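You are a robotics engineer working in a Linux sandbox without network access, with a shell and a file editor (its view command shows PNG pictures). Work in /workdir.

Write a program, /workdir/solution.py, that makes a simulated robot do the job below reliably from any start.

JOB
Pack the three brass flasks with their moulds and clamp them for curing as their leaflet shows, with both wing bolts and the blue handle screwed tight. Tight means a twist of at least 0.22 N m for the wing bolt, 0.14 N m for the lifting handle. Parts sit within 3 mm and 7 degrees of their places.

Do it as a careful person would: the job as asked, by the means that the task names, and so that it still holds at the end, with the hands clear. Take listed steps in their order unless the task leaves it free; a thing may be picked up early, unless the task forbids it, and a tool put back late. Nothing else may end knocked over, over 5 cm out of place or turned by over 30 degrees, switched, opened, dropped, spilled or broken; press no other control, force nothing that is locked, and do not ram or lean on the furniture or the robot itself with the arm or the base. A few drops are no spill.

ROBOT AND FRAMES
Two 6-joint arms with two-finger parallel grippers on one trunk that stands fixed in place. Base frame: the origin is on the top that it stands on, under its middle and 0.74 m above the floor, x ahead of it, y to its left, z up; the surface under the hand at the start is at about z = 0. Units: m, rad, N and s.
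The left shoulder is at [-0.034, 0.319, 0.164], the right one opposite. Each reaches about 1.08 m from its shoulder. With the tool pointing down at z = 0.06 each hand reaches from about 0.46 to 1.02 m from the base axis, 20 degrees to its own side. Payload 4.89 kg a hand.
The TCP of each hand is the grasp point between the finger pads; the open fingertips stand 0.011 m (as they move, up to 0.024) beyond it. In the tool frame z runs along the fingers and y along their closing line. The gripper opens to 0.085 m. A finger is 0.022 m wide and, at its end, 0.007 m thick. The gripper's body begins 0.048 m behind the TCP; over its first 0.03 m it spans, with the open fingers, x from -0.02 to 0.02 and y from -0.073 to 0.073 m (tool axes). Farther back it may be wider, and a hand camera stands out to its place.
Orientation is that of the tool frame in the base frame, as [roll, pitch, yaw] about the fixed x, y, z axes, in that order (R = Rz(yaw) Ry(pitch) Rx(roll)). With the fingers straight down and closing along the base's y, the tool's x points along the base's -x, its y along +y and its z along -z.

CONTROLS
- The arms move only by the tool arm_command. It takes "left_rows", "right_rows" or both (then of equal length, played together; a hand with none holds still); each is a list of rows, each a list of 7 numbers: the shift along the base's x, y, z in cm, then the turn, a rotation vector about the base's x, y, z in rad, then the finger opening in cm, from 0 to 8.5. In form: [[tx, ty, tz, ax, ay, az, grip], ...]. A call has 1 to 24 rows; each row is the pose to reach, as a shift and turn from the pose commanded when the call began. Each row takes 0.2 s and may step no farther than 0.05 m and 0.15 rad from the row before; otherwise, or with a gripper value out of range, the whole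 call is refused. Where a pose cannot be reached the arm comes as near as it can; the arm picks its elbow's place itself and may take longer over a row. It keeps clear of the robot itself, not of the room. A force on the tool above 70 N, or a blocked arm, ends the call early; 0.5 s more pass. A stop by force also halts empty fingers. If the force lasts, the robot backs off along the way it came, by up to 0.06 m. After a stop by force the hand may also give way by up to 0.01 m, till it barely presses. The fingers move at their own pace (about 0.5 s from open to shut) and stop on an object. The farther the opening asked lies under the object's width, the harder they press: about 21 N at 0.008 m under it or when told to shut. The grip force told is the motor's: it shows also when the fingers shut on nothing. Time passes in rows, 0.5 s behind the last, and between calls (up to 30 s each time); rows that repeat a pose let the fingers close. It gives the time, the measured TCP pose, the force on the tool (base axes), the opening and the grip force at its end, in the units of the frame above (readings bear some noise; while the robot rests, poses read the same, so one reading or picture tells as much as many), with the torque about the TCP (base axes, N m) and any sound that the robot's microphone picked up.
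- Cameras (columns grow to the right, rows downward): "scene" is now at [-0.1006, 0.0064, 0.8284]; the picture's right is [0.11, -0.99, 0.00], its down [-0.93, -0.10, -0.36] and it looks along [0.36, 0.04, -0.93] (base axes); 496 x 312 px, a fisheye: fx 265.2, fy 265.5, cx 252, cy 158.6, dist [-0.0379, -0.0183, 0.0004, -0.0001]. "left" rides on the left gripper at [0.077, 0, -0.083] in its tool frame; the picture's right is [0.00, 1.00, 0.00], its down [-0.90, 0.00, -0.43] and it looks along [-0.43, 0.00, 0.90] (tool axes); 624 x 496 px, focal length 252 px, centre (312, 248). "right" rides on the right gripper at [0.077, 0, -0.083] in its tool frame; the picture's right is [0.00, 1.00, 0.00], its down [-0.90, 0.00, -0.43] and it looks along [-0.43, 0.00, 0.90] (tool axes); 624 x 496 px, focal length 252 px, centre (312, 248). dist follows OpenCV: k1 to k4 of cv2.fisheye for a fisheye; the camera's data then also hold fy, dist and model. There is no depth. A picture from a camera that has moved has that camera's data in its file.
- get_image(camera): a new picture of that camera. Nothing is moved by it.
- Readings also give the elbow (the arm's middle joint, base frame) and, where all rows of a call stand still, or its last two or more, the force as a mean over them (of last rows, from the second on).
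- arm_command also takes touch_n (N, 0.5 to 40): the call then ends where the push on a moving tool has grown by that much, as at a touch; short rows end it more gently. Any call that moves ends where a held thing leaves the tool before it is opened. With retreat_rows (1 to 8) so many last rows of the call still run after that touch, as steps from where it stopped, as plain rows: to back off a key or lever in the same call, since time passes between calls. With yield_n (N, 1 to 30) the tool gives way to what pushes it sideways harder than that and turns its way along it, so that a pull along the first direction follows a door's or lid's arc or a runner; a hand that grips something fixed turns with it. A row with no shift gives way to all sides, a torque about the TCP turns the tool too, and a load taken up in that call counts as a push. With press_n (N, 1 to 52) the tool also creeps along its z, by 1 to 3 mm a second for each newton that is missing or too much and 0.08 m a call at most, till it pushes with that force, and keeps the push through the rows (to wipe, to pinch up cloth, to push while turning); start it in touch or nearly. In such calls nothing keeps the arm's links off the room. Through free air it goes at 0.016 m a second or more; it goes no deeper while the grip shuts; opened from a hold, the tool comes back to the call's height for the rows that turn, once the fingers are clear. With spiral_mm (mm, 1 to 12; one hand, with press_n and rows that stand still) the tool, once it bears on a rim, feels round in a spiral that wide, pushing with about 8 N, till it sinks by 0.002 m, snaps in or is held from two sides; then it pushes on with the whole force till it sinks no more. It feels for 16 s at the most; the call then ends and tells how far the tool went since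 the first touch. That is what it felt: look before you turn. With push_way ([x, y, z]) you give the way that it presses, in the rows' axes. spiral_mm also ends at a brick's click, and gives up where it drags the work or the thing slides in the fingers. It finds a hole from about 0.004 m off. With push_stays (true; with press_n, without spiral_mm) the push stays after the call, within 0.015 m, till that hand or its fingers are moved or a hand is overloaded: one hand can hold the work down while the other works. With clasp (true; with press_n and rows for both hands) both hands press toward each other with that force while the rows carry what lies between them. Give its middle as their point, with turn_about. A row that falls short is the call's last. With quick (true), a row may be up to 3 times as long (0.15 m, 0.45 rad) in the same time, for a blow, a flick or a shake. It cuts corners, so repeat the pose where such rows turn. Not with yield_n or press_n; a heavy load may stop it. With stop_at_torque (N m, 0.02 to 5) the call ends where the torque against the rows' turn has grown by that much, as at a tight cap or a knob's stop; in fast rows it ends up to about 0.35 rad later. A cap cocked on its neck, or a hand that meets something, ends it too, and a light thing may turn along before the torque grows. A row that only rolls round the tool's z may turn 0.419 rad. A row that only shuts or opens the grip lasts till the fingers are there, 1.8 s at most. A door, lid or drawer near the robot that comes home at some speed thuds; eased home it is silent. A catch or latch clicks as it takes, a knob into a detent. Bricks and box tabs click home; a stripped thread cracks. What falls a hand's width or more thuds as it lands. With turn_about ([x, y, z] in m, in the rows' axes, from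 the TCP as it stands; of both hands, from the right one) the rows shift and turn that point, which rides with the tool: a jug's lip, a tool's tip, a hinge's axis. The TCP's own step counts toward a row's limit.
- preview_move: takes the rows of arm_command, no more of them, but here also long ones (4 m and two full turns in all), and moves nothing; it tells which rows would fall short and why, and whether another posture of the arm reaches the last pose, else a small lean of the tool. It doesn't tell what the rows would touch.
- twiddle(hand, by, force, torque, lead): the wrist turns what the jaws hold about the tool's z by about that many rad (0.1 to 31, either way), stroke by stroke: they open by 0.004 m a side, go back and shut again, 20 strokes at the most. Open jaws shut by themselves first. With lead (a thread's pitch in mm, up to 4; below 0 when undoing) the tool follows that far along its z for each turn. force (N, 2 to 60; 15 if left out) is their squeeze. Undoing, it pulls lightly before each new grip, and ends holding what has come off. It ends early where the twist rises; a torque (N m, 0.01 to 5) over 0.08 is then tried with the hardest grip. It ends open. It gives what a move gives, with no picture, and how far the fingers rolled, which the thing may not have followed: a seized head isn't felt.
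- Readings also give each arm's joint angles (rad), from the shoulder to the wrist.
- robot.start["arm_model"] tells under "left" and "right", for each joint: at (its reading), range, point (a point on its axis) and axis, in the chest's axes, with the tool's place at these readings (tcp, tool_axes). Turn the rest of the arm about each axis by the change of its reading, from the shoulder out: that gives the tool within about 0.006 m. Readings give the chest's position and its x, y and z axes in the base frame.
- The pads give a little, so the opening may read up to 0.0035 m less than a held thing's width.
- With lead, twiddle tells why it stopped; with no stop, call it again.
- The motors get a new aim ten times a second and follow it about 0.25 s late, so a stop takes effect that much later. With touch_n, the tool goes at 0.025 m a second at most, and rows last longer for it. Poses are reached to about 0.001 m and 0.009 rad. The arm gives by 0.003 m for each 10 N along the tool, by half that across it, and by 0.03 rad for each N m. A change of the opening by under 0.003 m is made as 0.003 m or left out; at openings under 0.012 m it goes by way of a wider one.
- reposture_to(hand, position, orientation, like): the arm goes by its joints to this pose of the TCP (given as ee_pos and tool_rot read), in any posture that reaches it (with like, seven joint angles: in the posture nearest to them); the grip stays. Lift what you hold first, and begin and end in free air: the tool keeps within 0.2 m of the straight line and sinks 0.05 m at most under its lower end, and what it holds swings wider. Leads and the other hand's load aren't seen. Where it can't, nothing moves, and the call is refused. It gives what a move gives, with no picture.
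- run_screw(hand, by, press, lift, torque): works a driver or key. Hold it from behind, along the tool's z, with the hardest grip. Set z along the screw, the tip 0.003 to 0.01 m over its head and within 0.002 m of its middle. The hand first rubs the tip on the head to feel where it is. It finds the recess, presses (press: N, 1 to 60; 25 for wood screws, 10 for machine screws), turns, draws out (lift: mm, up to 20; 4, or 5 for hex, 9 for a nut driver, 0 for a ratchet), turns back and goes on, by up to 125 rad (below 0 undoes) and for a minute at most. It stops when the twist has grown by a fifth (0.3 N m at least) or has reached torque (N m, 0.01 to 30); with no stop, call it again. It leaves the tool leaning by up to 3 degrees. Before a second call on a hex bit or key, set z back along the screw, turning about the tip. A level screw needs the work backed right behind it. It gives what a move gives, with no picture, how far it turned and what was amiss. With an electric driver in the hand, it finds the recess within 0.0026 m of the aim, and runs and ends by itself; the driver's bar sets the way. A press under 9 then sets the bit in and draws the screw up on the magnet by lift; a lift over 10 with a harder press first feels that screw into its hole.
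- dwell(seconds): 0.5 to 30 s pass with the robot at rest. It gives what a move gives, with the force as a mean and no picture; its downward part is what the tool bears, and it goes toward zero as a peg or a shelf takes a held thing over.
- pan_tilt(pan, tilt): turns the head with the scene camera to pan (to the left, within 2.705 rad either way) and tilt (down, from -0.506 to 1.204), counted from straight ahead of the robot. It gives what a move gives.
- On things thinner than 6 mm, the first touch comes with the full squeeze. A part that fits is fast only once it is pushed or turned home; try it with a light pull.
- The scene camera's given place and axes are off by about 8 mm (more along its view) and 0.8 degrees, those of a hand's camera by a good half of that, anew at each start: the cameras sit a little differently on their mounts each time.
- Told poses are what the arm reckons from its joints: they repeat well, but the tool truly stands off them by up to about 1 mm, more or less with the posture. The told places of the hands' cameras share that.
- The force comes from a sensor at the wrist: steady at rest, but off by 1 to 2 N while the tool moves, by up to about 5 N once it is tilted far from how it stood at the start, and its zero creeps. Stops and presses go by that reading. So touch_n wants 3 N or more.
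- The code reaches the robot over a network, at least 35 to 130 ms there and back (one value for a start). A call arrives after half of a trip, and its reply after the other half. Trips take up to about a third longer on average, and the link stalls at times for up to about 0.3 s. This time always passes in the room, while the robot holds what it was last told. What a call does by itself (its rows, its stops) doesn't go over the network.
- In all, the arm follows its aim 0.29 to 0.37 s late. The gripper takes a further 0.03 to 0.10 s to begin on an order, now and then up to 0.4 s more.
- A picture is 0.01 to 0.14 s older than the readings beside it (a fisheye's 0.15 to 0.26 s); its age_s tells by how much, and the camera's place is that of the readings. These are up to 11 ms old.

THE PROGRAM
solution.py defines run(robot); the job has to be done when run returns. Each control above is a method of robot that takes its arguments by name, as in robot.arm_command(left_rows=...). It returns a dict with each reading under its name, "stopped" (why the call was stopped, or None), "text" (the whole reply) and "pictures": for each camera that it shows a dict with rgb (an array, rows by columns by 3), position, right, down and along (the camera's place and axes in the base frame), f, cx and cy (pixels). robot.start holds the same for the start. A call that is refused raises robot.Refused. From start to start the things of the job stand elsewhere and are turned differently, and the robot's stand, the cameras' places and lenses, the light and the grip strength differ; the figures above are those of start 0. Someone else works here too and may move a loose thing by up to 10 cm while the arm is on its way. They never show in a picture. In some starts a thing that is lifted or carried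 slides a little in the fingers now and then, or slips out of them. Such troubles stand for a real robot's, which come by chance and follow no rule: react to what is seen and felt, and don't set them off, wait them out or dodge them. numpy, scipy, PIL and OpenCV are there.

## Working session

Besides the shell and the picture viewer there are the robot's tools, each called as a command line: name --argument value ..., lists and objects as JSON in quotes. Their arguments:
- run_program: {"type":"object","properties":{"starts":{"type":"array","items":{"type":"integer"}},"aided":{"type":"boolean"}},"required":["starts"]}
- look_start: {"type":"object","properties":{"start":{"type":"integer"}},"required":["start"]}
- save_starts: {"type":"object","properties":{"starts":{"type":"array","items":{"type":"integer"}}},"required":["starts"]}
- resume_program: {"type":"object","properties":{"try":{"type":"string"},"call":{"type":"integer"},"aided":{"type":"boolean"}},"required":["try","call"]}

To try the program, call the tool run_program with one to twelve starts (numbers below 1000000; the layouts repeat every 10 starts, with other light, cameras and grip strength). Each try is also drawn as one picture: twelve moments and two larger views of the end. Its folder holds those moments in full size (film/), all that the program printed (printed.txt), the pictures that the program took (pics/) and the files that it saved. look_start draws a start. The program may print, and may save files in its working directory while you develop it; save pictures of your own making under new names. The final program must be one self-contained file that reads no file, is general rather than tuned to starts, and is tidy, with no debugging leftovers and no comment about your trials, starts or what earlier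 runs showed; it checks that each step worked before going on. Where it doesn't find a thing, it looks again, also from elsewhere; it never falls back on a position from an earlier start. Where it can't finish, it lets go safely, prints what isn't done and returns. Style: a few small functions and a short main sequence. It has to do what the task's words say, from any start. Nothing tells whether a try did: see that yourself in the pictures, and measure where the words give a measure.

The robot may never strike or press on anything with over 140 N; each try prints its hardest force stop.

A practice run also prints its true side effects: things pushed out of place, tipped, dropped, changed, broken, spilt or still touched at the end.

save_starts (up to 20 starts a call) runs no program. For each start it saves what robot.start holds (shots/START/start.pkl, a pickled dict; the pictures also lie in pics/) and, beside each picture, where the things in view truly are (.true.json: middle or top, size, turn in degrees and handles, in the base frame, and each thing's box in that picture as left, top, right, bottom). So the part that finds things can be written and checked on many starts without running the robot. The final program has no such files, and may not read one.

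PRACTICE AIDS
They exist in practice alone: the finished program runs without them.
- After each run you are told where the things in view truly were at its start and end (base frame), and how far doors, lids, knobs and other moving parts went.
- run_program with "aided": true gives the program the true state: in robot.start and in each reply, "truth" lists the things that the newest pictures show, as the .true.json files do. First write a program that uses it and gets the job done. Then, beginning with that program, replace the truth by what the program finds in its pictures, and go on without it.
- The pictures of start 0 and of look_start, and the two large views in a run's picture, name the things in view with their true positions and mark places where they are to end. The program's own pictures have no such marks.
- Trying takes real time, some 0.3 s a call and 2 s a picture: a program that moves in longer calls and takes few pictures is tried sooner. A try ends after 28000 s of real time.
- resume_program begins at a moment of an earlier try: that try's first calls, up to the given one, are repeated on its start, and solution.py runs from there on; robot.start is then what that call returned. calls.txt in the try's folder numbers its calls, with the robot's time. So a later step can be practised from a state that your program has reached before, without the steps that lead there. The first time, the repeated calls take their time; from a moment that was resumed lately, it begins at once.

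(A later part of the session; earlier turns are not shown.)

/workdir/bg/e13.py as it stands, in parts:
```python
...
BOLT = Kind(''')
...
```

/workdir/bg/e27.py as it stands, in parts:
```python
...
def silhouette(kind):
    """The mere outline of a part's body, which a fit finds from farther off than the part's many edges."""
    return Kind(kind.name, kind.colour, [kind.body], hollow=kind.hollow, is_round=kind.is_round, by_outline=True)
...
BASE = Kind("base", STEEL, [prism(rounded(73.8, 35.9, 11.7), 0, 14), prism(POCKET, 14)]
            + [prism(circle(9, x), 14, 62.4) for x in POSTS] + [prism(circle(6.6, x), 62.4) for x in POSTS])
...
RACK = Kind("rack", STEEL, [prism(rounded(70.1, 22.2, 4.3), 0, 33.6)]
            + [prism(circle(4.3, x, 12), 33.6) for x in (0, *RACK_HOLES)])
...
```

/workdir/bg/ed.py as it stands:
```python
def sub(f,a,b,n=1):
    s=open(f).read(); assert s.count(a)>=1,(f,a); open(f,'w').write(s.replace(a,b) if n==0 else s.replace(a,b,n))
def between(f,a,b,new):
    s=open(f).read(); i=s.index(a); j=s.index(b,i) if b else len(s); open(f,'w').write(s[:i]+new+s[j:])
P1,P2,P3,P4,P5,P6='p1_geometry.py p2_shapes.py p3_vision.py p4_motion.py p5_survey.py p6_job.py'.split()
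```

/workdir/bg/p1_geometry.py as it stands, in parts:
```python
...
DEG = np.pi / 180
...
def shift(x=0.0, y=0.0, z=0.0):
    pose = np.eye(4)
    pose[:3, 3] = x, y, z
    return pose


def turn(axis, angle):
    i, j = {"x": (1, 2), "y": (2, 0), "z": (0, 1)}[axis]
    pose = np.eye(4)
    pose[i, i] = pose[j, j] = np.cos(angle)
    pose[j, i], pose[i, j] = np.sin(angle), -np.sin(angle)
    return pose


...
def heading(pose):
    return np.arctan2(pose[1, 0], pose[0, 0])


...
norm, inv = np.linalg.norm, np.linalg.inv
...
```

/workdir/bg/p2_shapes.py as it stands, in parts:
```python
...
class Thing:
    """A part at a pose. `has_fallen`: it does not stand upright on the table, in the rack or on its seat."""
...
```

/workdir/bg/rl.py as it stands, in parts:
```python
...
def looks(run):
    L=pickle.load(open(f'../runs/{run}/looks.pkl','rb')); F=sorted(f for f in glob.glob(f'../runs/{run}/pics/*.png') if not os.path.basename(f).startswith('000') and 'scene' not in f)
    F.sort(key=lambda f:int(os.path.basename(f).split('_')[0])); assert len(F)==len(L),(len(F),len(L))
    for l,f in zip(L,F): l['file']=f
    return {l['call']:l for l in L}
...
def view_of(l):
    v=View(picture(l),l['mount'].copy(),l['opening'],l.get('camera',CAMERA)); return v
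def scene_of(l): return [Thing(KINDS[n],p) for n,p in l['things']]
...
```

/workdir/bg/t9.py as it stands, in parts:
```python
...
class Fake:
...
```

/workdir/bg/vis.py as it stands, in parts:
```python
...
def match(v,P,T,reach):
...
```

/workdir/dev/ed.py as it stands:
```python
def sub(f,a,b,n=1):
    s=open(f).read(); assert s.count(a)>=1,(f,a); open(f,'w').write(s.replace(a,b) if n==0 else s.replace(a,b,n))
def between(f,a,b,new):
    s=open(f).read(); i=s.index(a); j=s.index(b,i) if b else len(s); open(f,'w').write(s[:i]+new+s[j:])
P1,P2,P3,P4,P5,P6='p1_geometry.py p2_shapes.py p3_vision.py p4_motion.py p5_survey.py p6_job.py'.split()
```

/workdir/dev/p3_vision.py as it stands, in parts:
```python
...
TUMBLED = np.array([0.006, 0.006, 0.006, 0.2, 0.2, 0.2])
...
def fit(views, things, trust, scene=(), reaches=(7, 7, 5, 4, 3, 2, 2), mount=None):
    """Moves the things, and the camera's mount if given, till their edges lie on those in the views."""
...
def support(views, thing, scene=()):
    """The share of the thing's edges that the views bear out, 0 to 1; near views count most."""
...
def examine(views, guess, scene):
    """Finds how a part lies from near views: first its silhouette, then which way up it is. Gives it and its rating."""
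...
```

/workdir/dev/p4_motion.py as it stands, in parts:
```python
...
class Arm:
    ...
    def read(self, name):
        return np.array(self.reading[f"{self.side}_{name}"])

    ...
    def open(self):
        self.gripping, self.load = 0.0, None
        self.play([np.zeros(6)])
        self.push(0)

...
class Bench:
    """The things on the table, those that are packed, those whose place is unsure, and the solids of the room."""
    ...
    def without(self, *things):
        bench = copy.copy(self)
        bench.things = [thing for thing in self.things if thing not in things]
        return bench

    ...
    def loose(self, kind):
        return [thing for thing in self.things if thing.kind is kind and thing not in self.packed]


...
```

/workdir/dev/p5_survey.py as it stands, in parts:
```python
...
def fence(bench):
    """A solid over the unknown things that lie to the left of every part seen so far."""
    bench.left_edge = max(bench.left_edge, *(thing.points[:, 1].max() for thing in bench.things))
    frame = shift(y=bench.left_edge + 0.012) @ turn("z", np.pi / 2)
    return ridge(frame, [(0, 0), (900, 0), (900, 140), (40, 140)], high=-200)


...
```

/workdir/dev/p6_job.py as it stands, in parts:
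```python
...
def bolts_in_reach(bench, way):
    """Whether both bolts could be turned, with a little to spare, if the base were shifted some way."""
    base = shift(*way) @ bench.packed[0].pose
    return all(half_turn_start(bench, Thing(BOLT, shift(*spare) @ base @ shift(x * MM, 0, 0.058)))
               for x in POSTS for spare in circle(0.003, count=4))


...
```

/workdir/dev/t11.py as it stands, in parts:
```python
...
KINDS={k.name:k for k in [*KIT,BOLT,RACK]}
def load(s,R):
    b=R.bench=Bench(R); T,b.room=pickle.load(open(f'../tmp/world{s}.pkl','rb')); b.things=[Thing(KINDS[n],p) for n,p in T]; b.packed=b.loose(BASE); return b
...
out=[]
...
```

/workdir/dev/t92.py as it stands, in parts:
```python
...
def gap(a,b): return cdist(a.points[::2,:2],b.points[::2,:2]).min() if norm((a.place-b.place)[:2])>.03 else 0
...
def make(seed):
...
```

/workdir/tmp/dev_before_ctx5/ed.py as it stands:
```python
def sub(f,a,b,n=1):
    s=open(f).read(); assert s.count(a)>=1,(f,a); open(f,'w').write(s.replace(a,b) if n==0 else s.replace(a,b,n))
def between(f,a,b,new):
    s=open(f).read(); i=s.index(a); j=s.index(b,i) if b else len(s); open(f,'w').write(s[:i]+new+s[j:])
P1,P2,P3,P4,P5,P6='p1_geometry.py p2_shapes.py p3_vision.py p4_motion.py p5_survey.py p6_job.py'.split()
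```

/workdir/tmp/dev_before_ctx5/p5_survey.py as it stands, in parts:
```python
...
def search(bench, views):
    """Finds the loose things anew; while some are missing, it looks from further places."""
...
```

```bash
cd /workdir/dev; cat t81.py; echo ------; cat t77.py; echo -----; cat t75.py; echo ----; cat t68.py; grep -c examine ../runs/0[34]*/log.txt | grep -v ":0"
```

```text
from rl import *
import lib
for run,ks,k0 in (('040_start14',(718,720,722,725),704),('038_start14',(729,731,733,736),726)):
    L=looks(run); ks=[k for k in L if k<=ks[-1]][-4:]; near=[view_of(L[k]) for k in ks]; T=scene_of(L[k0]); bolt=T[-1]; scene=T[:-1]
    t0=time.time(); t,s=examine(near,bolt,scene); print(run,s,t.place*1000,np.arccos(t.pose[2,2])/DEG,time.time()-t0)
    t0=time.time(); t,s=examine(near,T[-3],[x for x in T if x is not T[-3]]); print(T[-3].kind.name,s,t.place*1000,time.time()-t0)
------
from rl import *
L=looks('038_start14')
near=[view_of(L[k]) for k in (729,731,733,736)]
V=[view_of(L[k]) for k in (709,711,713,715,717,719,721,724,726)]
L0=looks('031_start14'); first=[view_of(dict(L0[k],mount=L[726]['mount'])) for k in list(L0)[:6]]
T=scene_of(L[726]); bolt=T[-1]; scene=T[:-1]
G=guesses(V,BOLT,[bolt.pose,bolt.pose],scene,first)
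for g in G[:3]: print(g.kind is BOLT,g.middle,rating(V,g,scene),support(first,g))
for g in (G[0],Thing(BOLT,bolt.pose),Thing(silhouette(BOLT),bolt.pose)):
    seen,sc=examine(near,BOLT,g,scene); s=settled(near,seen,[.058],scene); print(' ex',sc,seen.place,heading(seen.pose)/DEG,np.arccos(seen.pose[2,2])/DEG,s.has_fallen,s.place)
for run,k in (('038_start14',699),('037_start14',688)):
  v=view_of(looks(run)[k])
  for z in (.058,.062):
    print(z,[ '%.0f:%.2f'%(heading(t.pose)/DEG%180,s) for t,s in [best_fit([v],BOLT_HEAD,[shift(.257,-.217,z)@turn('z',y*DEG)],UPRIGHT,[]) for y in range(0,180,15)]])
save([crop(draw(v,[seen],scene,2),v,seen.middle,2,300,300) for v in near],cols=2)
-----
from rl import *
L=looks('036_start14'); L0=looks('031_start14')
first=[view_of(dict(L0[k],mount=L[710]['mount'])) for k in list(L0)[:6]]
V=[view_of(L[k]) for k in (693,695,697,699,701,703,706,708,710)]
T=scene_of(L[710]); bolt=T[-1]; scene=T[:-1]; print(bolt.kind.name,bolt.place)
seat=shift(z=-.045)@bolt.pose
t0=time.time()
for pose in (bolt.pose,seat):
    g=Thing(silhouette(BOLT),pose); fit(V,[g],TUMBLED,reaches=(9,7,5,4,3,2)); print('guess',g.middle,rating(V,g,scene))
    for gg in (g,Thing(silhouette(BOLT),pose)):
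        seen,sc=examine(V[-3:],BOLT,gg,scene); print(' ex',sc,seen.place,seen.middle,np.arccos(seen.pose[2,2])/DEG,time.time()-t0)
ks=[k for k in L if 744<k<=758]; print(ks)
near=[view_of(L[k]) for k in ks[-4:]]
fp=[t for t in scene_of(L[[k for k in L if k>758][0]]) if t.kind is BOLT][-1]; print(fp.place,support(near,fp,scene),support(first,fp),support(first,Thing(silhouette(BOLT),fp.pose)))
save([draw(v,[fp],scene,1) for v in near[:2]]+[draw(v,[seen],scene,1) for v in V[-2:]],cols=2)
----
from t60 import *
import lib
def mid(t): return t.points.mean(0)
def tl(t): return np.arccos(np.clip(t.pose[2,2],-1,1))/DEG
if __name__=='__main__':
  last=None; ims=[]; res={}
  for run,L,c in cases('032_start3[%s]'%sys.argv[1]):
    if run!=last: extra=[]; last=run; first=[view_of(dict(L[k],mount=L[c['far'][0]]['mount'])) for k in sorted(L)[:6]]
    kind=KINDS[c['kind']]; far=[view_of(L[k]) for k in c['far']]; near=[view_of(L[k]) for k in c['near']]; sc=scene_of(L[c['far'][0]])+extra; t0=time.time()
    for t in sc:
        if t not in extra: fit(far,[t],LEANING if t.kind is BOLT else UPRIGHT,sc)
    p=np.array(c['truth']['centre']) if c['truth'] else c['at'][:3,3]
    G=guesses(far,silhouette(kind),[],sc,first); t1=time.time(); D=[]
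    for g in G:
        if all(norm(g.middle-x.middle)>.025 for x in D): D.append(g)
    b=D[0]; V=near if c['truth'] else sorted(near+far,key=lambda v:-len(visible_edges(v,b,sc))/norm(v.pose[:3,3]-mid(b)))[:4]
    t,s=examine(V,kind,b,sc); o=Thing(kind,t.nudged(turn('x',np.pi)))
    print(run[9:],c['kind'],c['truth'] and c['truth']['tilt'],'far %.0fs'%(t1-t0),' | '.join('%.2f-%.2f d%.0f t%.0f'%(rating(far,g,sc),support(first,g),norm((g.middle-p)[:2])*1000,tl(g)) for g in D[:3]),' near %.0fs %.2f d%.0f t%.0f doubt %.2f/%.2f'%(time.time()-t1,s,norm((apply(t.pose,np.array([0,0,.013 if kind in MOULDS else kind.points[:,2].max()/2]))-p))*1000,tl(t),doubt(V,t),doubt(V,o)),flush=True)
    extra.append(t); res[run,c['near'][0]]=(kind.name,t.pose,[(x.kind.name,x.pose) for x in sc])
    v=max(near+far,key=lambda v:len(visible_edges(v,t,sc))/norm(v.pose[:3,3]-mid(t))**.3); im=crop(draw(v,[t],sc,2),v,mid(t),2,200,200).copy(); cv2.putText(im,run[9:]+' '+c['kind'],(3,14),0,.45,(255,255,255),1); ims.append(im)
    pickle.dump((ims,res),open('../tmp/f%s.pkl'%sys.argv[1],'wb'))
../runs/033_start22/log.txt:1
../runs/034_start29/log.txt:2
../runs/035_start14/log.txt:8
../runs/036_start14/log.txt:3
../runs/038_start14/log.txt:1
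../runs/039_start14/log.txt:9
../runs/040_start14/log.txt:13
../runs/041_start43/log.txt:1
../runs/041_start45/log.txt:5
../runs/041_start46/log.txt:7
../runs/041_start47/log.txt:1
../runs/041_start48/log.txt:7
../runs/041_start49/log.txt:4
../runs/045_start42/log.txt:4
../runs/045_start46/log.txt:2
../runs/045_start51/log.txt:67
../runs/045_start52/log.txt:1
../runs/045_start53/log.txt:1
../runs/045_start55/log.txt:2
../runs/045_start56/log.txt:2
../runs/045_start57/log.txt:1
../runs/045_start58/log.txt:4
../runs/045_start59/log.txt:2
../runs/046_start51/log.txt:3
../runs/046_start52/log.txt:5
../runs/046_start56/log.txt:1
../runs/046_start60/log.txt:35
../runs/046_start61/log.txt:1
../runs/046_start62/log.txt:2
../runs/046_start63/log.txt:2
../runs/046_start64/log.txt:7
../runs/046_start65/log.txt:1
../runs/046_start67/log.txt:1
```

```bash
cd /workdir/dev; export OMP_NUM_THREADS=1; cat > t98.py <<'E'
from t92 import *
for s in map(int,sys.argv[1:]):
    R=Fake(s%10); b=R.bench=Bench(R); b.things,b.room,dy=make(s); b.packed=b.loose(BASE); b.room[-1]=fence(b); base=b.packed[0]
    t0=time.time(); clean=b.without(*[t for t in b.things if t.kind not in (BASE,RACK)])
    if bolts_in_reach(clean,np.zeros(3)): continue
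    print(s,dy,(base.place*1000).round(),'%.0f'%(heading(base.pose)/DEG%180),'all',bolts_in_reach(b,np.zeros(3)))
    for L in (.015,.025,.035,.044):
        print('  ',L,' '.join('%d:%s%.0f'%(a,'Y' if bolts_in_reach(clean,w) else '-',1000*min(b.without(base).gap(base.points+k*w) for k in (.5,1))) for a in range(0,181,22) for w in [L*np.array([np.cos(a*DEG),np.sin(a*DEG),0])]),flush=True)
E
timeout 550 python3 t98.py $(seq 0 60)
```

```text
3 -0.2 [ 253. -367.    0.] 71 all False
   0.015 0:-43 22:-38 44:-34 66:-32 88:-33 110:-33 132:-30 154:-30 176:-32
   0.025 0:-41 22:-32 44:-25 66:-22 88:-23 110:-27 132:-21 154:-20 176:-24
   0.035 0:-41 22:-28 44:-17 66:Y13 88:Y14 110:Y20 132:Y12 154:-10 176:-18
   0.044 0:-39 22:Y26 44:Y11 66:Y4 88:Y5 110:Y13 132:Y4 154:Y2 176:-12
8 -0.2 [ 261. -362.    0.] 86 all False
   0.015 0:-36 22:-33 44:-29 66:-24 88:-20 110:-19 132:-21 154:-26 176:-31
   0.025 0:Y37 22:Y28 44:Y21 66:Y17 88:-11 110:-9 132:-14 154:-22 176:-31
   0.035 0:Y34 22:Y24 44:Y13 66:Y7 88:Y4 110:Y0 132:Y7 154:-18 176:-31
   0.044 0:Y25 22:Y20 44:Y6 66:Y2 88:Y1 110:Y1 132:Y1 154:-15 176:-28
10 -0.2 [ 255. -344.    0.] 78 all False
   0.015 0:-17 22:-12 44:Y8 66:Y6 88:Y6 110:Y8 132:Y12 154:Y16 176:-16
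   0.025 0:-15 22:Y6 44:Y1 66:Y1 88:Y1 110:Y0 132:Y6 154:Y6 176:Y6
   0.035 0:Y15 22:Y2 44:Y0 66:Y0 88:Y0 110:Y0 132:Y1 154:Y1 176:Y1
   0.044 0:Y15 22:Y3 44:Y0 66:Y1 88:Y0 110:Y0 132:Y1 154:Y1 176:Y1
17 -0.2 [ 268. -358.    0.] 83 all False
   0.015 0:-31 22:Y33 44:Y31 66:-29 88:-29 110:-26 132:-21 154:-19 176:-19
   0.025 0:Y24 22:Y27 44:Y23 66:Y19 88:Y20 110:-21 132:-13 154:-9 176:-10
   0.035 0:Y14 22:Y18 44:Y15 66:Y9 88:Y12 110:Y16 132:Y6 154:-0 176:-2
   0.044 0:Y6 22:Y11 44:Y8 66:Y0 88:Y6 110:Y12 132:Y2 154:Y1 176:-1
22 -0.2 [ 255. -344.    0.] 96 all False
   0.015 0:Y29 22:Y34 44:Y31 66:Y30 88:Y32 110:Y35 132:Y39 154:-36 176:-30
   0.025 0:Y27 22:Y30 44:Y22 66:Y20 88:Y23 110:Y29 132:Y33 154:Y29 176:-26
   0.035 0:Y21 22:Y24 44:Y14 66:Y10 88:Y14 110:Y23 132:Y26 154:Y19 176:-21
   0.044 0:Y12 22:Y16 44:Y9 66:Y1 88:Y7 110:Y18 132:Y19 154:Y11 176:Y14
44 -0.2 [ 259. -354.    0.] 67 all False
   0.015 0:-23 22:-17 44:-13 66:Y11 88:Y11 110:Y14 132:Y18 154:-24 176:-28
   0.025 0:-21 22:-15 44:Y6 66:Y1 88:Y2 110:Y6 132:Y14 154:Y23 176:-29
   0.035 0:-11 22:Y14 44:Y2 66:Y1 88:Y0 110:Y1 132:Y10 154:Y23 176:-30
   0.044 0:Y2 22:Y6 44:Y1 66:Y0 88:Y1 110:Y1 132:Y6 154:Y15 176:Y26
```

```bash
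cd /workdir/runs; cut -c1-220 046_start64/log.txt | head -60; cat 046_start64/printed.txt
```

```text
  16   26.0 recognise 6 views, missing []
  27   61.4 calibrate left [-2.4 -4.  -3.8  0.3 -1.5  1.2  1.8] s 0.63
  42  106.0 calibrate right [-0.2  2.6  0.7  2.5 -3.3  5.9  0.2] s 0.49
  42  106.0 == lower half
  46  121.0 refit 0.5 lower half+0 s 0.70 moved [0.3 0.1 0. ] 
  50  128.4 take lower half left cost 0.5 tilt 1 aside 0 w 0.0480 g 39.5
  53  132.2 sight_load lower half s 0.62/0.64 slid [-0.4 -0.1 -0.  -0.  -0. ] (free [-0.9 -0.8  0.7]) 
  53  132.2 refit 0.3 base+0 s 0.68 moved [ 0.4  0.1 -0. ] 
  55  137.8 set_down left True miss [ 0.3 -0.3  0.9 -0.2 -0.1 -0.1] F [ 0.7  0.4 -1.7]
  58  140.6 refit 0.3 base+0 s 0.61 moved [-0.1 -0.2  0. ] 
  58  140.6 refit 0.4 lower half+0 s 0.73 moved [-0.1 -1.  -0.5] 
  58  140.6 insert lower half on seat [ -0.   -0.8 179.5] on base [ -0.   -0.8 179.5]
  58  140.6 == yellow mould
  60  143.4 refit 0.5 yellow mould+0 s 0.56 moved [ 0.1 -1.2 -0.8] 
  64  150.2 take yellow mould left cost 0.1 tilt 1 aside 0 w 0.0384 g 32.2
  65  152.6    ! left stopped in row 6 (left hand): the held thing left the tool; the commanded pose is now the measured one [] [0.4, 0.4, 0.1]
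  65  152.6    play failed: the left hand does not hold its part miss [42.2 29.  -5.5  0.3 -0.   2.3] F [0.4 0.4 0.1] at [ 300.4 -127.5  114.7] q [0.93, 0.36, 1.76, 2.12, 1.57, -0.62] 
  65  152.6 insert  yellow mould  FAILED the left hand does not hold its part
  65  152.6 == recover
  86  189.3 refit 0.3 base+1 s 0.59 moved [0.  0.2 0.1] 
  95  224.7 examine yellow mould 4 views 0.68 at [336.2 -62.   17.6] tilt 163 
  95  224.7 find_again yellow mould from [439.4  28.4   0. ] to [336.8 -58.9  27.5] tilt 163 fallen True 
  95  224.7 recover [('handl', [447.0, -409.0, 27.0], 0), ('yello', [337.0, -59.0, 27.0], 163)]
  95  224.7 == yellow mould
  97  243.4 refit 0.4 yellow mould+0 s 0.52 moved [-0.3 -0.5 -1.5] 
 101  250.1 take yellow mould left cost 12.8 tilt 30 aside 0 w 0.0584 g 27.5
 107  264.3 lay_down left at [217.8  -6.1  19.5] tilt 90
 107  264.3 insert  yellow mould  FAILED the fallen yellow mould had to be laid down anew
 107  264.3 == recover
 128  300.7 refit 0.3 base+1 s 0.60 moved [-0.   0.3  0.2] 
 137  334.1 examine yellow mould 4 views 0.53 at [ 256.6 -156.5   21.3] tilt 178 
 137  334.1 find_again yellow mould from [217.8  -6.1  19.5] to [ 257.  -156.4   31.7] tilt 178 fallen True 
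 137  334.1 recover [('handl', [447.0, -409.0, 27.0], 0), ('yello', [257.0, -156.0, 32.0], 178)]
 137  334.1 == yellow mould
 139  347.6 refit 0.4 yellow mould+0 s 0.95 moved [ 0.3 -0.3  0.1] 
 142  352.6    play failed: the left hand does not hold its part miss [-0.1 -0.5  1.1 -0.4 -0.2  0.2] F [2.4 1.6 7.9] at [ 257.1 -176.3   43.2] q [1.16, 1.04, 0.82, 0.97, 1.89, 2.85] 
 142  352.6 take  yellow mould  FAILED the left hand does not hold its part
 142  352.6 insert  yellow mould  FAILED the left hand does not hold its part
 142  352.6 == recover
 165  392.1 refit 0.3 base+1 s 0.57 moved [-0.1  0.1  0.2] 
 174  424.4 examine yellow mould 4 views 0.50 at [ 254.6 -159.9   27.2] tilt 176 
 174  424.4 find_again yellow mould from [ 257.3 -156.7   31.7] to [ 253.9 -159.6   37.5] tilt 176 fallen True 
 174  424.4 recover [('handl', [447.0, -409.0, 27.0], 0), ('yello', [254.0, -160.0, 38.0], 176)]
 174  424.4 == yellow mould
 176  436.2 refit 0.4 yellow mould+0 s 0.64 moved [ 0.8 -2.2 -6.1] 
 179  441.2    play failed: the left hand does not hold its part miss [ 1.7 -0.5  0.6 -0.  -0.3 -0.1] F [ 6.  -3.8  4.6] at [ 253.4 -181.2   48.4] q [1.21, 1.02, 0.87, 1.02, 2.0, 2.9] 
 179  441.2 take  yellow mould  FAILED the left hand does not hold its part
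 179  441.2 insert  yellow mould  FAILED the left hand does not hold its part
 179  441.2 == recover
 203  482.5 refit 0.3 base+1 s 0.53 moved [-0.   0.3  0.2] 
 212  515.9 examine yellow mould 4 views 0.54 at [ 254.7 -156.5   21.6] tilt 178 
 212  515.9 find_again yellow mould from [ 254.7 -161.8   37.5] to [ 255.  -156.4   31.9] tilt 178 fallen True 
 212  515.9 recover [('handl', [447.0, -409.0, 27.0], 0), ('yello', [255.0, -156.0, 32.0], 178)]
 212  515.9 == yellow mould
 214  527.4 refit 0.4 yellow mould+0 s 0.91 moved [-0.1 -0.   0.3] 
 217  532.5    play failed: the left hand does not hold its part miss [ 0.9 -0.6  1.2 -0.2 -0.2  0.1] F [ 3.3 -1.1  5.6] at [ 255.9 -176.1   43.4] q [1.16, 1.04, 0.82, 0.97, 1.89, 2.87] 
 217  532.5 take  yellow mould  FAILED the left hand does not hold its part
 217  532.5 insert  yellow mould  FAILED the left hand does not hold its part
 217  532.5 == recover
 240  573.1 refit 0.3 base+1 s 0.55 moved [0.  0.3 0.1] 
Looking again: the left hand does not hold its part.
Looking again: the fallen yellow mould had to be laid down anew.
Looking again: the left hand does not hold its part.
Looking again: the left hand does not hold its part.
Looking again: the left hand does not hold its part.
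Looking again: the left hand does not hold its part.
Looking again: the left hand does not hold its part.
Looking again: the left hand does not hold its part.
Stopped: too many mishaps in one step. Not in place: pressure plate, handle, yellow mould, blue mould, pink mould, upper half, lid, lower half, upper half, lid, lower half, upper half, lid, spring, spring, wing bolt, wing bolt. In place but not tight: nothing.
```

```bash
cd /workdir/runs; grep -n "calibrate\|examine\|find_again\|== \|FAILED" 046_start60/log.txt | cut -c1-170 | sed -n '1,3p;18,50p'; cat 046_start60/printed.txt
```

```text
2:  26   59.6 calibrate left [-3.9  2.2 10.1 -2.   5.   3.9  1.3] s 0.67
3:  36   92.8 calibrate right [-7.8 -2.1 -1.  -2.2  4.3  3.9 -0. ] s 0.41
4:  36   92.8 == lower half
70: 190  433.2 == blue mould
79: 203  453.4 == upper half
88: 217  474.1 == lid
93: 225  492.8 insert  lid  FAILED the left hand does not hold its part
94: 225  492.8 == recover
96: 256  560.9 examine lid 4 views 0.75 at [ 156.2 -278.8    7.9] tilt 1 
97: 256  560.9 find_again lid from [ 355.4 -468.7    0. ] to [ 156.2 -278.8    0. ] tilt 0 fallen False 
104: 273  601.2 == lid
113: 291  634.5 == lower half
122: 305  655.2 == pink mould
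131: 318  675.7 == upper half
140: 332  696.5 == lid
149: 346  716.9 == reach
151: 346  716.9 == pressure plate
159: 361  740.6 == spring
169: 376  765.6 == spring
178: 390  786.0 == handle
187: 405  808.6 == tighten
198: 477  903.5 == square up
205: 499  940.5 == wing bolt
209: 505  950.9 take  wing bolt  FAILED the left hand does not hold its part
210: 505  950.9 insert  wing bolt  FAILED the left hand does not hold its part
211: 505  950.9 == recover
213: 539 1031.8 examine wing bolt 4 views 0.28 at [ 254.7 -176.    14.7] tilt 91 
214: 549 1072.3 examine wing bolt 4 views 0.45 at [ 475.  -320.9   72.7] tilt 3 
215: 559 1108.8 examine wing bolt 4 views 0.29 at [293.7 -83.8 123.5] tilt 1 
216: 569 1150.5 examine wing bolt 4 views 0.24 at [441.6 250.7  57.5] tilt 35 
217: 596 1274.9 examine wing bolt 4 views 0.30 at [509.8 335.8   9.2] tilt 84 
218: 616 1369.1 find_again  wing bolt  FAILED the wing bolt is not to be found
219: 616 1369.1 recover  FAILED the wing bolt is not to be found
220: 616 1369.1 == recover
222: 648 1473.8 examine wing bolt 4 views 0.27 at [ 255.  -170.4   14.9] tilt 92 
223: 657 1510.3 examine wing bolt 4 views 0.46 at [ 474.9 -320.7   72.9] tilt 4 
Looking again: the left hand does not hold its part.
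Looking again: the fallen lower half had to be laid down anew.
Looking again: the left hand does not hold its part.
Looking again: the left hand does not hold its part.
Looking again: the wing bolt is not to be found.
Looking again: the wing bolt is not to be found.
Looking again: the wing bolt is not to be found.
Looking again: the wing bolt is not to be found.
Looking again: the wing bolt is not to be found.
Done.
```

```bash
cd /workdir/runs; for r in 041_* 045_* 046_*; do grep -h "examine\|find_again" $r/log.txt | awk -v r=$r '{ if ($3=="examine") {s=$0; sub(/.*examine /,"",s); sub(/ [0-9] views/,"",s); gsub(/\.[0-9] /," ",s); gsub(/ +/," ",s); printf "%s; ", s} else {print ($0 ~ /FAILED/ ? "-> NONE" : ($0 ~ /True/ ? "-> fallen":"-> upright")), r}}'; done | cut -c1-330 | awk '!seen[$0]++' | head -90
```

```text
lid 0.86 at [ 263 -421 8.1] tilt 1 ; -> upright 041_start43
upper half 0.78 at [466 -74 8.6] tilt 0 ; -> upright 041_start45
spring 0.90 at [469 27 14. ] tilt 0 ; -> upright 041_start45
spring 0.89 at [466 127 14. ] tilt 0 ; -> upright 041_start45
spring 0.82 at [ 403 -146 9.8] tilt 86 ; -> fallen 041_start45
spring 0.92 at [ 270 -221 168.3] tilt 0 ; -> fallen 041_start45
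lid 0.37 at [ 287. -362 45.6] tilt 154 ; -> NONE 041_start46
lid 0.42 at [ 286 -365 30.2] tilt 48 ; -> NONE 041_start46
lid 0.41 at [ 289 -357 31.7] tilt 60 ; -> NONE 041_start46
lid 0.34 at [ 289 -365 40.5] tilt 41 ; -> NONE 041_start46
lid 0.39 at [ 288 -364. 33.7] tilt 42 ; -> NONE 041_start46
lid 0.59 at [ 289 -362 27. ] tilt 27 ; -> fallen 041_start46
upper half 0.84 at [ 230 -490 9.5] tilt 1 ; -> upright 041_start46
lid 0.89 at [ 235 -452 9.7] tilt 1 ; -> upright 041_start47
pink mould 0.85 at [344 20 11.1] tilt 0 ; -> fallen 041_start48
pink mould 0.86 at [391 -17 10.9] tilt 0 ; -> fallen 041_start48
pink mould 0.87 at [252 22 11.1] tilt 0 ; -> fallen 041_start48
pink mould 0.88 at [168 76 11.2] tilt 0 ; -> fallen 041_start48
pink mould 0.86 at [392 -17 11. ] tilt 0 ; -> fallen 041_start48
pink mould 0.86 at [391 -17 11. ] tilt 0 ; -> fallen 041_start48
pink mould 0.86 at [391 -17 10.9] tilt 0 ; -> upright 041_start48
blue mould 0.84 at [350 103. 10.7] tilt 0 ; -> upright 041_start49
pink mould 0.89 at [183 112 10.7] tilt 0 ; -> upright 041_start49
pink mould 0.73 at [235. -8 16.8] tilt 163 ; -> fallen 041_start49
pink mould 0.88 at [161 -63 10.6] tilt 0 ; -> upright 041_start49
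yellow mould 0.77 at [319 65 11.3] tilt 0 ; -> upright 045_start42
lid 0.91 at [ 460 -231 8.2] tilt 1 ; -> upright 045_start42
lower half 0.79 at [233 4 10.6] tilt 0 ; -> upright 045_start42
lid 0.85 at [ 499 -208 8.4] tilt 0 ; -> upright 045_start42
lower half 0.77 at [ 182 -294 10.2] tilt 1 ; -> upright 045_start46
upper half 0.84 at [ 229 -490 9. ] tilt 0 ; -> upright 045_start46
wing bolt 0.39 at [463 241 94. ] tilt 33 ; wing bolt 0.42 at [ 471. -308 73.1] tilt 4 ; wing bolt 0.33 at [ 272 -151 99.3] tilt 36 ; wing bolt 0.40 at [ 520 -103 31.2] tilt 92 ; wing bolt 0.52 at [ 529 -150 8.5] tilt 90 ; wing bolt 0.37 at [295 -54 144. ] tilt 30 ; wing bolt 0.49 at [528 4 5.1] tilt 90 ; wing bolt 0.35 at [443 2
spring 0.55 at [471 11 12.5] tilt 5 ; spring 0.00 at [ 268 -151 24.9] tilt 0 ; spring 0.30 at [484 347 9.3] tilt 33 ; spring 0.30 at [256 208 20.2] tilt 21 ; spring 0.13 at [491 198 16. ] tilt 80 ; spring 0.26 at [239 241 34.5] tilt 88 ; spring 0.34 at [235 241 26.4] tilt 23 ; -> NONE 045_start51
spring 0.58 at [471 12. 12.9] tilt 3 ; -> upright 045_start51
lower half 0.49 at [269 76 9.4] tilt 0 ; -> upright 045_start51
wing bolt 0.39 at [ 465 -302 72.8] tilt 2 ; wing bolt 0.31 at [ 269 -153. 80.7] tilt 4 ; wing bolt 0.50 at [ 529 -148 8.2] tilt 88 ; wing bolt 0.38 at [323 -14 116.3] tilt 37 ; wing bolt 0.33 at [226 -16 93.3] tilt 34 ; wing bolt 0.33 at [428 249 103.9] tilt 5 ; wing bolt 0.51 at [ 528 -146 8.7] tilt 89 ; wing bolt 0.33 at [427.
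wing bolt 0.51 at [ 529 -107 6.6] tilt 91 ; wing bolt 0.40 at [ 468 -308 73.6] tilt 3 ; wing bolt 0.31 at [ 269 -153 80.2] tilt 4 ; wing bolt 0.42 at [401 253. 212.9] tilt 26 ; wing bolt 0.46 at [ 528 -116 8.7] tilt 89 ; wing bolt 0.45 at [ 529 -140 6.7] tilt 91 ; -> NONE 045_start51
wing bolt 0.40 at [ 461. -303 73.3] tilt 5 ; wing bolt 0.31 at [ 269 -153 80.7] tilt 4 ; wing bolt 0.51 at [ 527 -116 10. ] tilt 87 ; wing bolt 0.51 at [ 529. -136 8.6] tilt 90 ; wing bolt 0.45 at [304 -37. 170.7] tilt 3 ; wing bolt 0.26 at [ 66 -29 86.6] tilt 3 ; wing bolt 0.34 at [395. 319 160.7] tilt 17 ; wing bolt 0.31 at [ 
wing bolt 0.40 at [ 464 -302 72.8] tilt 2 ; wing bolt 0.31 at [ 285 -149. 83.4] tilt 42 ; wing bolt 0.48 at [ 528 -111 8.7] tilt 88 ; wing bolt 0.35 at [443. 253 115.1] tilt 24 ; wing bolt 0.50 at [ 529 -147 7. ] tilt 89 ; wing bolt 0.34 at [ 51 -23 89.1] tilt 40 ; wing bolt 0.38 at [445 253. 148.3] tilt 3 ; wing bolt 0.51 at [ 
wing bolt 0.44 at [ 470 -308 72.8] tilt 3 ; wing bolt 0.30 at [ 266 -153 77.6] tilt 6 ; wing bolt 0.37 at [444 253 112.6] tilt 12 ; wing bolt 0.34 at [ 222 -165 29.4] tilt 93 ; wing bolt 0.39 at [353 354 100.8] tilt 32 ; wing bolt 0.53 at [ 528 -146 8.2] tilt 88 ; wing bolt 0.40 at [ 515 -108 25.8] tilt 90 ; wing bolt 0.44 at [ 
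upper half 0.77 at [ 257 -236 17.6] tilt 16 ; -> fallen 045_start52
-> NONE 045_start52
lid 0.88 at [ 262 -424 7.9] tilt 0 ; -> upright 045_start53
lower half 0.73 at [390 -25 10.5] tilt 0 ; -> upright 045_start55
upper half 0.69 at [ 322 -308 9.3] tilt 0 ; -> upright 045_start55
upper half 0.70 at [ 232. -492 8.3] tilt 1 ; -> upright 045_start56
pressure plate 0.80 at [ 360. -430 8.7] tilt 0 ; -> upright 045_start56
lid 0.65 at [ 237 -451 8.8] tilt 1 ; -> upright 045_start57
lid 0.92 at [ 474 -215 8. ] tilt 0 ; -> upright 045_start58
lid 0.90 at [ 352. -383 8.1] tilt 0 ; -> upright 045_start58
wing bolt 0.22 at [ 281 -163 12.3] tilt 93 ; wing bolt 0.80 at [ 476 -419 69.3] tilt 3 ; -> upright 045_start58
lower half 0.81 at [105 -86 10.5] tilt 0 ; -> upright 045_start59
pink mould 0.81 at [203 78 11.1] tilt 0 ; -> upright 045_start59
spring 0.91 at [439 135 14.1] tilt 1 ; -> upright 046_start51
spring 0.91 at [439 135 13.9] tilt 1 ; -> upright 046_start51
spring 0.86 at [439 135 14.4] tilt 0 ; -> upright 046_start51
blue mould 0.84 at [427 27. 10.7] tilt 0 ; -> upright 046_start52
lower half 0.67 at [289 -10 18.3] tilt 154 ; -> fallen 046_start52
lower half 0.74 at [ 134 -167 46.3] tilt 90 ; -> fallen 046_start52
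lower half 0.80 at [354 -6 10.6] tilt 0 ; -> upright 046_start52
spring 0.81 at [378 -11 10.6] tilt 87 ; -> fallen 046_start52
upper half 0.59 at [ 239 -512 8.1] tilt 1 ; -> upright 046_start56
lower half 0.76 at [ 228 -138 16.3] tilt 13 ; -> fallen 046_start60
lower half 0.78 at [250 17 10.6] tilt 0 ; -> upright 046_start60
lid 0.75 at [ 156 -278 7.9] tilt 1 ; -> upright 046_start60
wing bolt 0.28 at [ 254 -176. 14.7] tilt 91 ; wing bolt 0.45 at [ 475. -320 72.7] tilt 3 ; wing bolt 0.29 at [293 -83 123.5] tilt 1 ; wing bolt 0.24 at [441 250 57.5] tilt 35 ; wing bolt 0.30 at [509 335 9.2] tilt 84 ; -> NONE 046_start60
wing bolt 0.27 at [ 255. -170 14.9] tilt 92 ; wing bolt 0.46 at [ 474 -320 72.9] tilt 4 ; wing bolt 0.29 at [293 -83 123.3] tilt 1 ; wing bolt 0.33 at [576 326 29.9] tilt 69 ; wing bolt 0.30 at [534 321 62.4] tilt 124 ; -> NONE 046_start60
wing bolt 0.28 at [ 258 -139 13.9] tilt 90 ; wing bolt 0.44 at [ 475 -320 72.5] tilt 4 ; wing bolt 0.27 at [293 -83 124.6] tilt 2 ; wing bolt 0.26 at [443 252 56.1] tilt 33 ; wing bolt 0.33 at [ 254 -121. 24.6] tilt 89 ; wing bolt 0.28 at [593 275. 53.3] tilt 113 ; wing bolt 0.39 at [551 317 31.7] tilt 86 ; -> NONE 046_start60
wing bolt 0.26 at [ 258 -137 14.3] tilt 90 ; wing bolt 0.44 at [ 474 -320 72.4] tilt 3 ; wing bolt 0.29 at [277 -92 63.8] tilt 17 ; wing bolt 0.29 at [551 319 18.7] tilt 93 ; wing bolt 0.35 at [ 255. -117 21.8] tilt 92 ; wing bolt 0.33 at [ 252 -148. 21.1] tilt 91 ; -> NONE 046_start60
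wing bolt 0.29 at [ 258 -138 14.3] tilt 90 ; wing bolt 0.44 at [ 475 -320 72.6] tilt 4 ; wing bolt 0.28 at [294 -84 121.1] tilt 4 ; wing bolt 0.25 at [441 254 58.3] tilt 33 ; wing bolt 0.33 at [568 308 57.3] tilt 31 ; wing bolt 0.26 at [510 292 55. ] tilt 39 ; wing bolt 0.33 at [534. 320 33.9] tilt 93 ; -> NONE 046_start60
wing bolt 0.29 at [ 255 -175. 13.9] tilt 90 ; wing bolt 0.47 at [ 474 -320 72.6] tilt 3 ; -> upright 046_start60
yellow mould 0.71 at [258. 127 11.5] tilt 0 ; -> upright 046_start61
blue mould 0.66 at [456 36. 19.7] tilt 90 ; -> fallen 046_start62
blue mould 0.83 at [396 -9 11.1] tilt 0 ; -> upright 046_start62
lid 0.89 at [ 229 -434 8.1] tilt 1 ; -> upright 046_start63
lid 0.86 at [ 247 -405 8.2] tilt 1 ; -> upright 046_start63
yellow mould 0.68 at [336 -62. 17.6] tilt 163 ; -> fallen 046_start64
yellow mould 0.53 at [ 256 -156 21.3] tilt 178 ; -> fallen 046_start64
yellow mould 0.50 at [ 254 -159 27.2] tilt 176 ; -> fallen 046_start64
yellow mould 0.54 at [ 254 -156 21.6] tilt 178 ; -> fallen 046_start64
yellow mould 0.51 at [ 255. -155 22.6] tilt 178 ; -> fallen 046_start64
yellow mould 0.51 at [ 254 -155. 22.7] tilt 178 ; -> fallen 046_start64
yellow mould 0.51 at [ 254 -155 22.6] tilt 178 ; -> fallen 046_start64
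yellow mould 0.70 at [274 154 11.4] tilt 1 ; -> upright 046_start65
lid 0.77 at [ 239 -451 9. ] tilt 1 ; -> upright 046_start67
```

```bash
cd /workdir/dev; export OMP_NUM_THREADS=1; mkdir -p old/e50; cp p[1-6]_*.py old/e50/; cat lib.py | head -20; cat > t99.py <<'E'
# regression set of examine calls: (run, calls of near views, kind, sought index, pose)
from rl import *
import re,lib
def num(s): return np.array(s.split(),float)/1000
def cases(run):
    L=looks(run); ks=sorted(L); lines=open(f'../runs/{run}/log.txt').read().splitlines(); out=[]
    for i,l in enumerate(lines):
        m=re.match(r'\s*(\d+)\s+\S+ examine (.*?) (\d) views (\S+) at \[(.*?)\] tilt (\d+)',l)
        if not m: continue
        c,name,n,s,mid,tilt=int(m[1]),m[2],int(m[3]),float(m[4]),num(m[5]),int(m[6])
        near=[k for k in ks if k<=c][-n:]; T=scene_of(L[near[0]]); acc='find_again' in lines[i+1] and 'FAILED' not in lines[i+1]
        st=max(f for f in glob.glob(f'../runs/{run}/state*.pkl') if int(f[-8:-4])<=c); S=pickle.load(open(st,'rb'))
        nxt=next((x for x in lines[i:] if 'find_again' in x),'')
        f=re.search(r'from \[(.*?)\]',nxt); U=[p[:3,3] for _,nm,p in S['unsure'] if nm==name]
        frm=num(f[1]) if f else U[0] if U else mid
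        same=[t for t in T if t.kind.name==name]; t=min(same,key=lambda t:norm(t.place-frm))
        out.append(dict(run=run,call=c,near=near,name=name,scene=[(x.kind.name,x.pose) for x in T if x is not t],mid=mid,tilt=tilt,logged=s,acc=acc,looks=[L[k] for k in near]))
    return out
def start_of(c,V,sc):
    kind=KINDS[c['name']]; best=[]
    for yaw in range(0,360,30):
      for side in ((0,) if kind.is_round or kind is BOLT or not 8<c['tilt']<172 else (0,90)):
        p=shift(*c['mid'])@turn('z',yaw*DEG)@turn('y',c['tilt']*DEG)@turn('z',side*DEG)@shift(*-kind.middle); t=Thing(silhouette(kind),p)
        fit(V,[t],TUMBLED*[.3,.3,.3,1,1,1],sc,(9,7,5,4,3,2)); best.append((support(V,t,sc),t.pose))
    return max(best,key=lambda x:x[0])[1]
if __name__=='__main__':
    res=[]
    for run in sys.argv[2:]:
        for c in cases(run)[:9]:
            V=[view_of(l) for l in c['looks']]; sc=[Thing(KINDS[n],p) for n,p in c['scene']]; c['guess']=start_of(c,V,sc)
            t,s=examine(V,Thing(KINDS[c['name']],c['guess']),sc); c['pose'],c['s']=t.pose,s; res.append(c)
            print(run,c['call'],c['name'],c['acc'],c['logged'],'%.2f'%s,'d%.0f'%(1000*norm(t.middle-c['mid'])),flush=True)
            pickle.dump(res,open(f'../tmp/ex{sys.argv[1]}.pkl','wb'))
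E
(timeout 570 python3 t99.py a 046_start64 046_start60 046_start52 046_start56 046_start62 045_start58 > ../tmp/exa.txt 2>&1 &) ; timeout 570 python3 t99.py b 041_start46 041_start45 041_start49 045_start52 045_start55 045_start57 040_start14 039_start14 038_start14 > ../tmp/exb.txt 2>&1; cat ../tmp/exa.txt ../tmp/exb.txt
```

```text
import sys,pickle,json,time,os
sys.path.insert(0,'/workdir')
from dev.tools import gain,grid
for _f in os.environ.get('PARTS','p1_geometry p2_shapes p3_vision').split(): exec(compile(open(f'/workdir/dev/{_f}.py').read(),_f,'exec'))
np.set_printoptions(precision=4,suppress=True,linewidth=200)
def things_of(r): return r['truth']['things'] if isinstance(r['truth'],dict) else r['truth']
def true_things(s):
    seen={}
    for c in ['scene','right','left']:
        for t in json.load(open(f'/workdir/shots/{s}/pics/000_{c}.true.json'))['things']: seen[(t['name'],tuple(t['centre']))]=t
    for _,r in pickle.load(open(f'/workdir/runs/006_start{s}/log.pkl','rb')):
        for t in things_of(r): seen[(t['name'],tuple(t['centre']))]=t
    return list(seen.values())
def load_views(s,mount,tags=('survey',)):
    return [View(r['pictures']['left'],mount,.085) for t,r in pickle.load(open(f'/workdir/runs/006_start{s}/log.pkl','rb')) if t in tags]
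def draw(view,things,scene=(),k=2):
    im=np.clip(np.exp(np.dstack([view.colours[...,0]+view.colours[...,1]/2.4+view.colours[...,2]/3.6,view.colours[...,0]-view.colours[...,2]/1.8,view.colours[...,0]-view.colours[...,1]/2.4+view.colours[...,2]/3.6]))*135-12,0,255).astype('u1')
    im=cv2.resize(im,None,fx=k,fy=k,interpolation=cv2.INTER_CUBIC)
    for t in things:
        ix=visible_edges(view,t,scene)
Traceback (most recent call last):
  File "/workdir/dev/t99.py", line 29, in <module>
    for c in cases(run)[:9]:
             ~~~~~^^^^^
  File "/workdir/dev/t99.py", line 16, in cases
    same=[t for t in T if t.kind.name==name]; t=min(same,key=lambda t:norm(t.place-frm))
                                                ~~~^^^^^^^^^^^^^^^^^^^^^^^^^^^^^^^^^^^^^
ValueError: min() iterable argument is empty
041_start46 127 lid False 0.37 0.36 d0
041_start46 198 lid False 0.42 0.26 d6
041_start46 265 lid False 0.41 0.40 d9
041_start46 336 lid False 0.34 0.42 d20
041_start46 405 lid False 0.39 0.31 d8
041_start46 474 lid True 0.59 0.35 d9
041_start46 612 upper half True 0.84 0.84 d0
041_start45 222 upper half True 0.78 0.78 d0
041_start45 303 spring True 0.9 0.90 d0
041_start45 340 spring True 0.89 0.89 d0
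041_start45 381 spring True 0.82 0.82 d0
041_start45 429 spring True 0.92 0.92 d0
Traceback (most recent call last):
  File "/workdir/dev/t99.py", line 29, in <module>
    for c in cases(run)[:9]:
             ~~~~~^^^^^
  File "/workdir/dev/t99.py", line 16, in cases
    same=[t for t in T if t.kind.name==name]; t=min(same,key=lambda t:norm(t.place-frm))
                                                ~~~^^^^^^^^^^^^^^^^^^^^^^^^^^^^^^^^^^^^^
ValueError: min() iterable argument is empty
```

```bash
cd /workdir/dev; export OMP_NUM_THREADS=1; python3 - <<'E'
from ed import *
sub('t99.py',"t=min(same,key=lambda t:norm(t.place-frm))","t=next((t for t in same if norm(t.place-frm)<.002),None)")
E
(timeout 570 python3 t99.py a 046_start64 046_start60 046_start52 046_start56 046_start62 045_start58 > ../tmp/exa.txt 2>&1 &) ; timeout 570 python3 t99.py b 041_start45 041_start49 045_start52 045_start55 045_start57 040_start14 039_start14 038_start14 > ../tmp/exb.txt 2>&1; sleep 5; cat ../tmp/exa.txt ../tmp/exb.txt
```

```text
046_start64 95 yellow mould True 0.68 0.68 d0
046_start64 137 yellow mould True 0.53 0.49 d3
046_start64 174 yellow mould True 0.5 0.47 d6
046_start64 212 yellow mould True 0.54 0.52 d2
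046_start64 249 yellow mould True 0.51 0.51 d0
046_start64 286 yellow mould True 0.51 0.53 d6
046_start64 323 yellow mould True 0.51 0.53 d6
046_start60 136 lower half True 0.76 0.76 d0
046_start60 177 lower half True 0.78 0.77 d0
046_start60 256 lid True 0.75 0.76 d0
046_start60 539 wing bolt False 0.28 0.29 d2
046_start60 549 wing bolt False 0.45 0.27 d3
046_start60 559 wing bolt False 0.29 0.28 d40
046_start60 569 wing bolt False 0.24 0.25 d3
046_start60 596 wing bolt False 0.3 0.28 d1
046_start60 648 wing bolt False 0.27 0.29 d6
046_start52 141 blue mould True 0.84 0.84 d0
046_start52 224 lower half True 0.67 0.67 d0
046_start52 270 lower half True 0.74 0.74 d0
046_start52 313 lower half True 0.8 0.80 d0
046_start52 424 spring True 0.81 0.82 d0
046_start56 181 upper half True 0.59 0.66 d0
046_start62 148 blue mould True 0.66 0.66 d0
046_start62 192 blue mould True 0.83 0.83 d0
045_start58 178 lid True 0.92 0.92 d0
045_start58 214 lid True 0.9 0.90 d0
045_start58 487 wing bolt False 0.22 0.29 d27
041_start45 222 upper half True 0.78 0.78 d0
041_start45 303 spring True 0.9 0.90 d0
041_start45 340 spring True 0.89 0.89 d0
041_start45 381 spring True 0.82 0.82 d0
041_start45 429 spring True 0.92 0.92 d0
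041_start49 153 blue mould True 0.84 0.84 d0
041_start49 251 pink mould True 0.89 0.89 d0
041_start49 290 pink mould True 0.73 0.72 d0
041_start49 337 pink mould True 0.88 0.87 d0
045_start52 109 upper half True 0.77 0.77 d0
045_start55 77 lower half True 0.73 0.74 d0
045_start55 147 upper half True 0.69 0.69 d0
045_start57 230 lid True 0.65 0.65 d0
040_start14 715 wing bolt False 0.29 0.30 d51
040_start14 725 wing bolt False 0.29 0.54 d4
040_start14 745 wing bolt False 0.25 0.30 d6
040_start14 762 wing bolt False 0.33 0.33 d0
040_start14 772 wing bolt False 0.31 0.30 d6
040_start14 794 wing bolt False 0.28 0.30 d5
040_start14 810 wing bolt False 0.33 0.33 d3
040_start14 844 wing bolt False 0.27 0.28 d14
040_start14 854 wing bolt True 0.62 0.35 d4
Traceback (most recent call last):
  File "/workdir/dev/t99.py", line 30, in <module>
    V=[view_of(l) for l in c['looks']]; sc=[Thing(KINDS[n],p) for n,p in c['scene']]; c['guess']=start_of(c,V,sc)
                                                                                                 ~~~~~~~~^^^^^^^^
  File "/workdir/dev/t99.py", line 20, in start_of
    kind=KINDS[c['name']]; best=[]
         ~~~~~^^^^^^^^^^^
KeyError: 'wing bolt wing bolt'
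```

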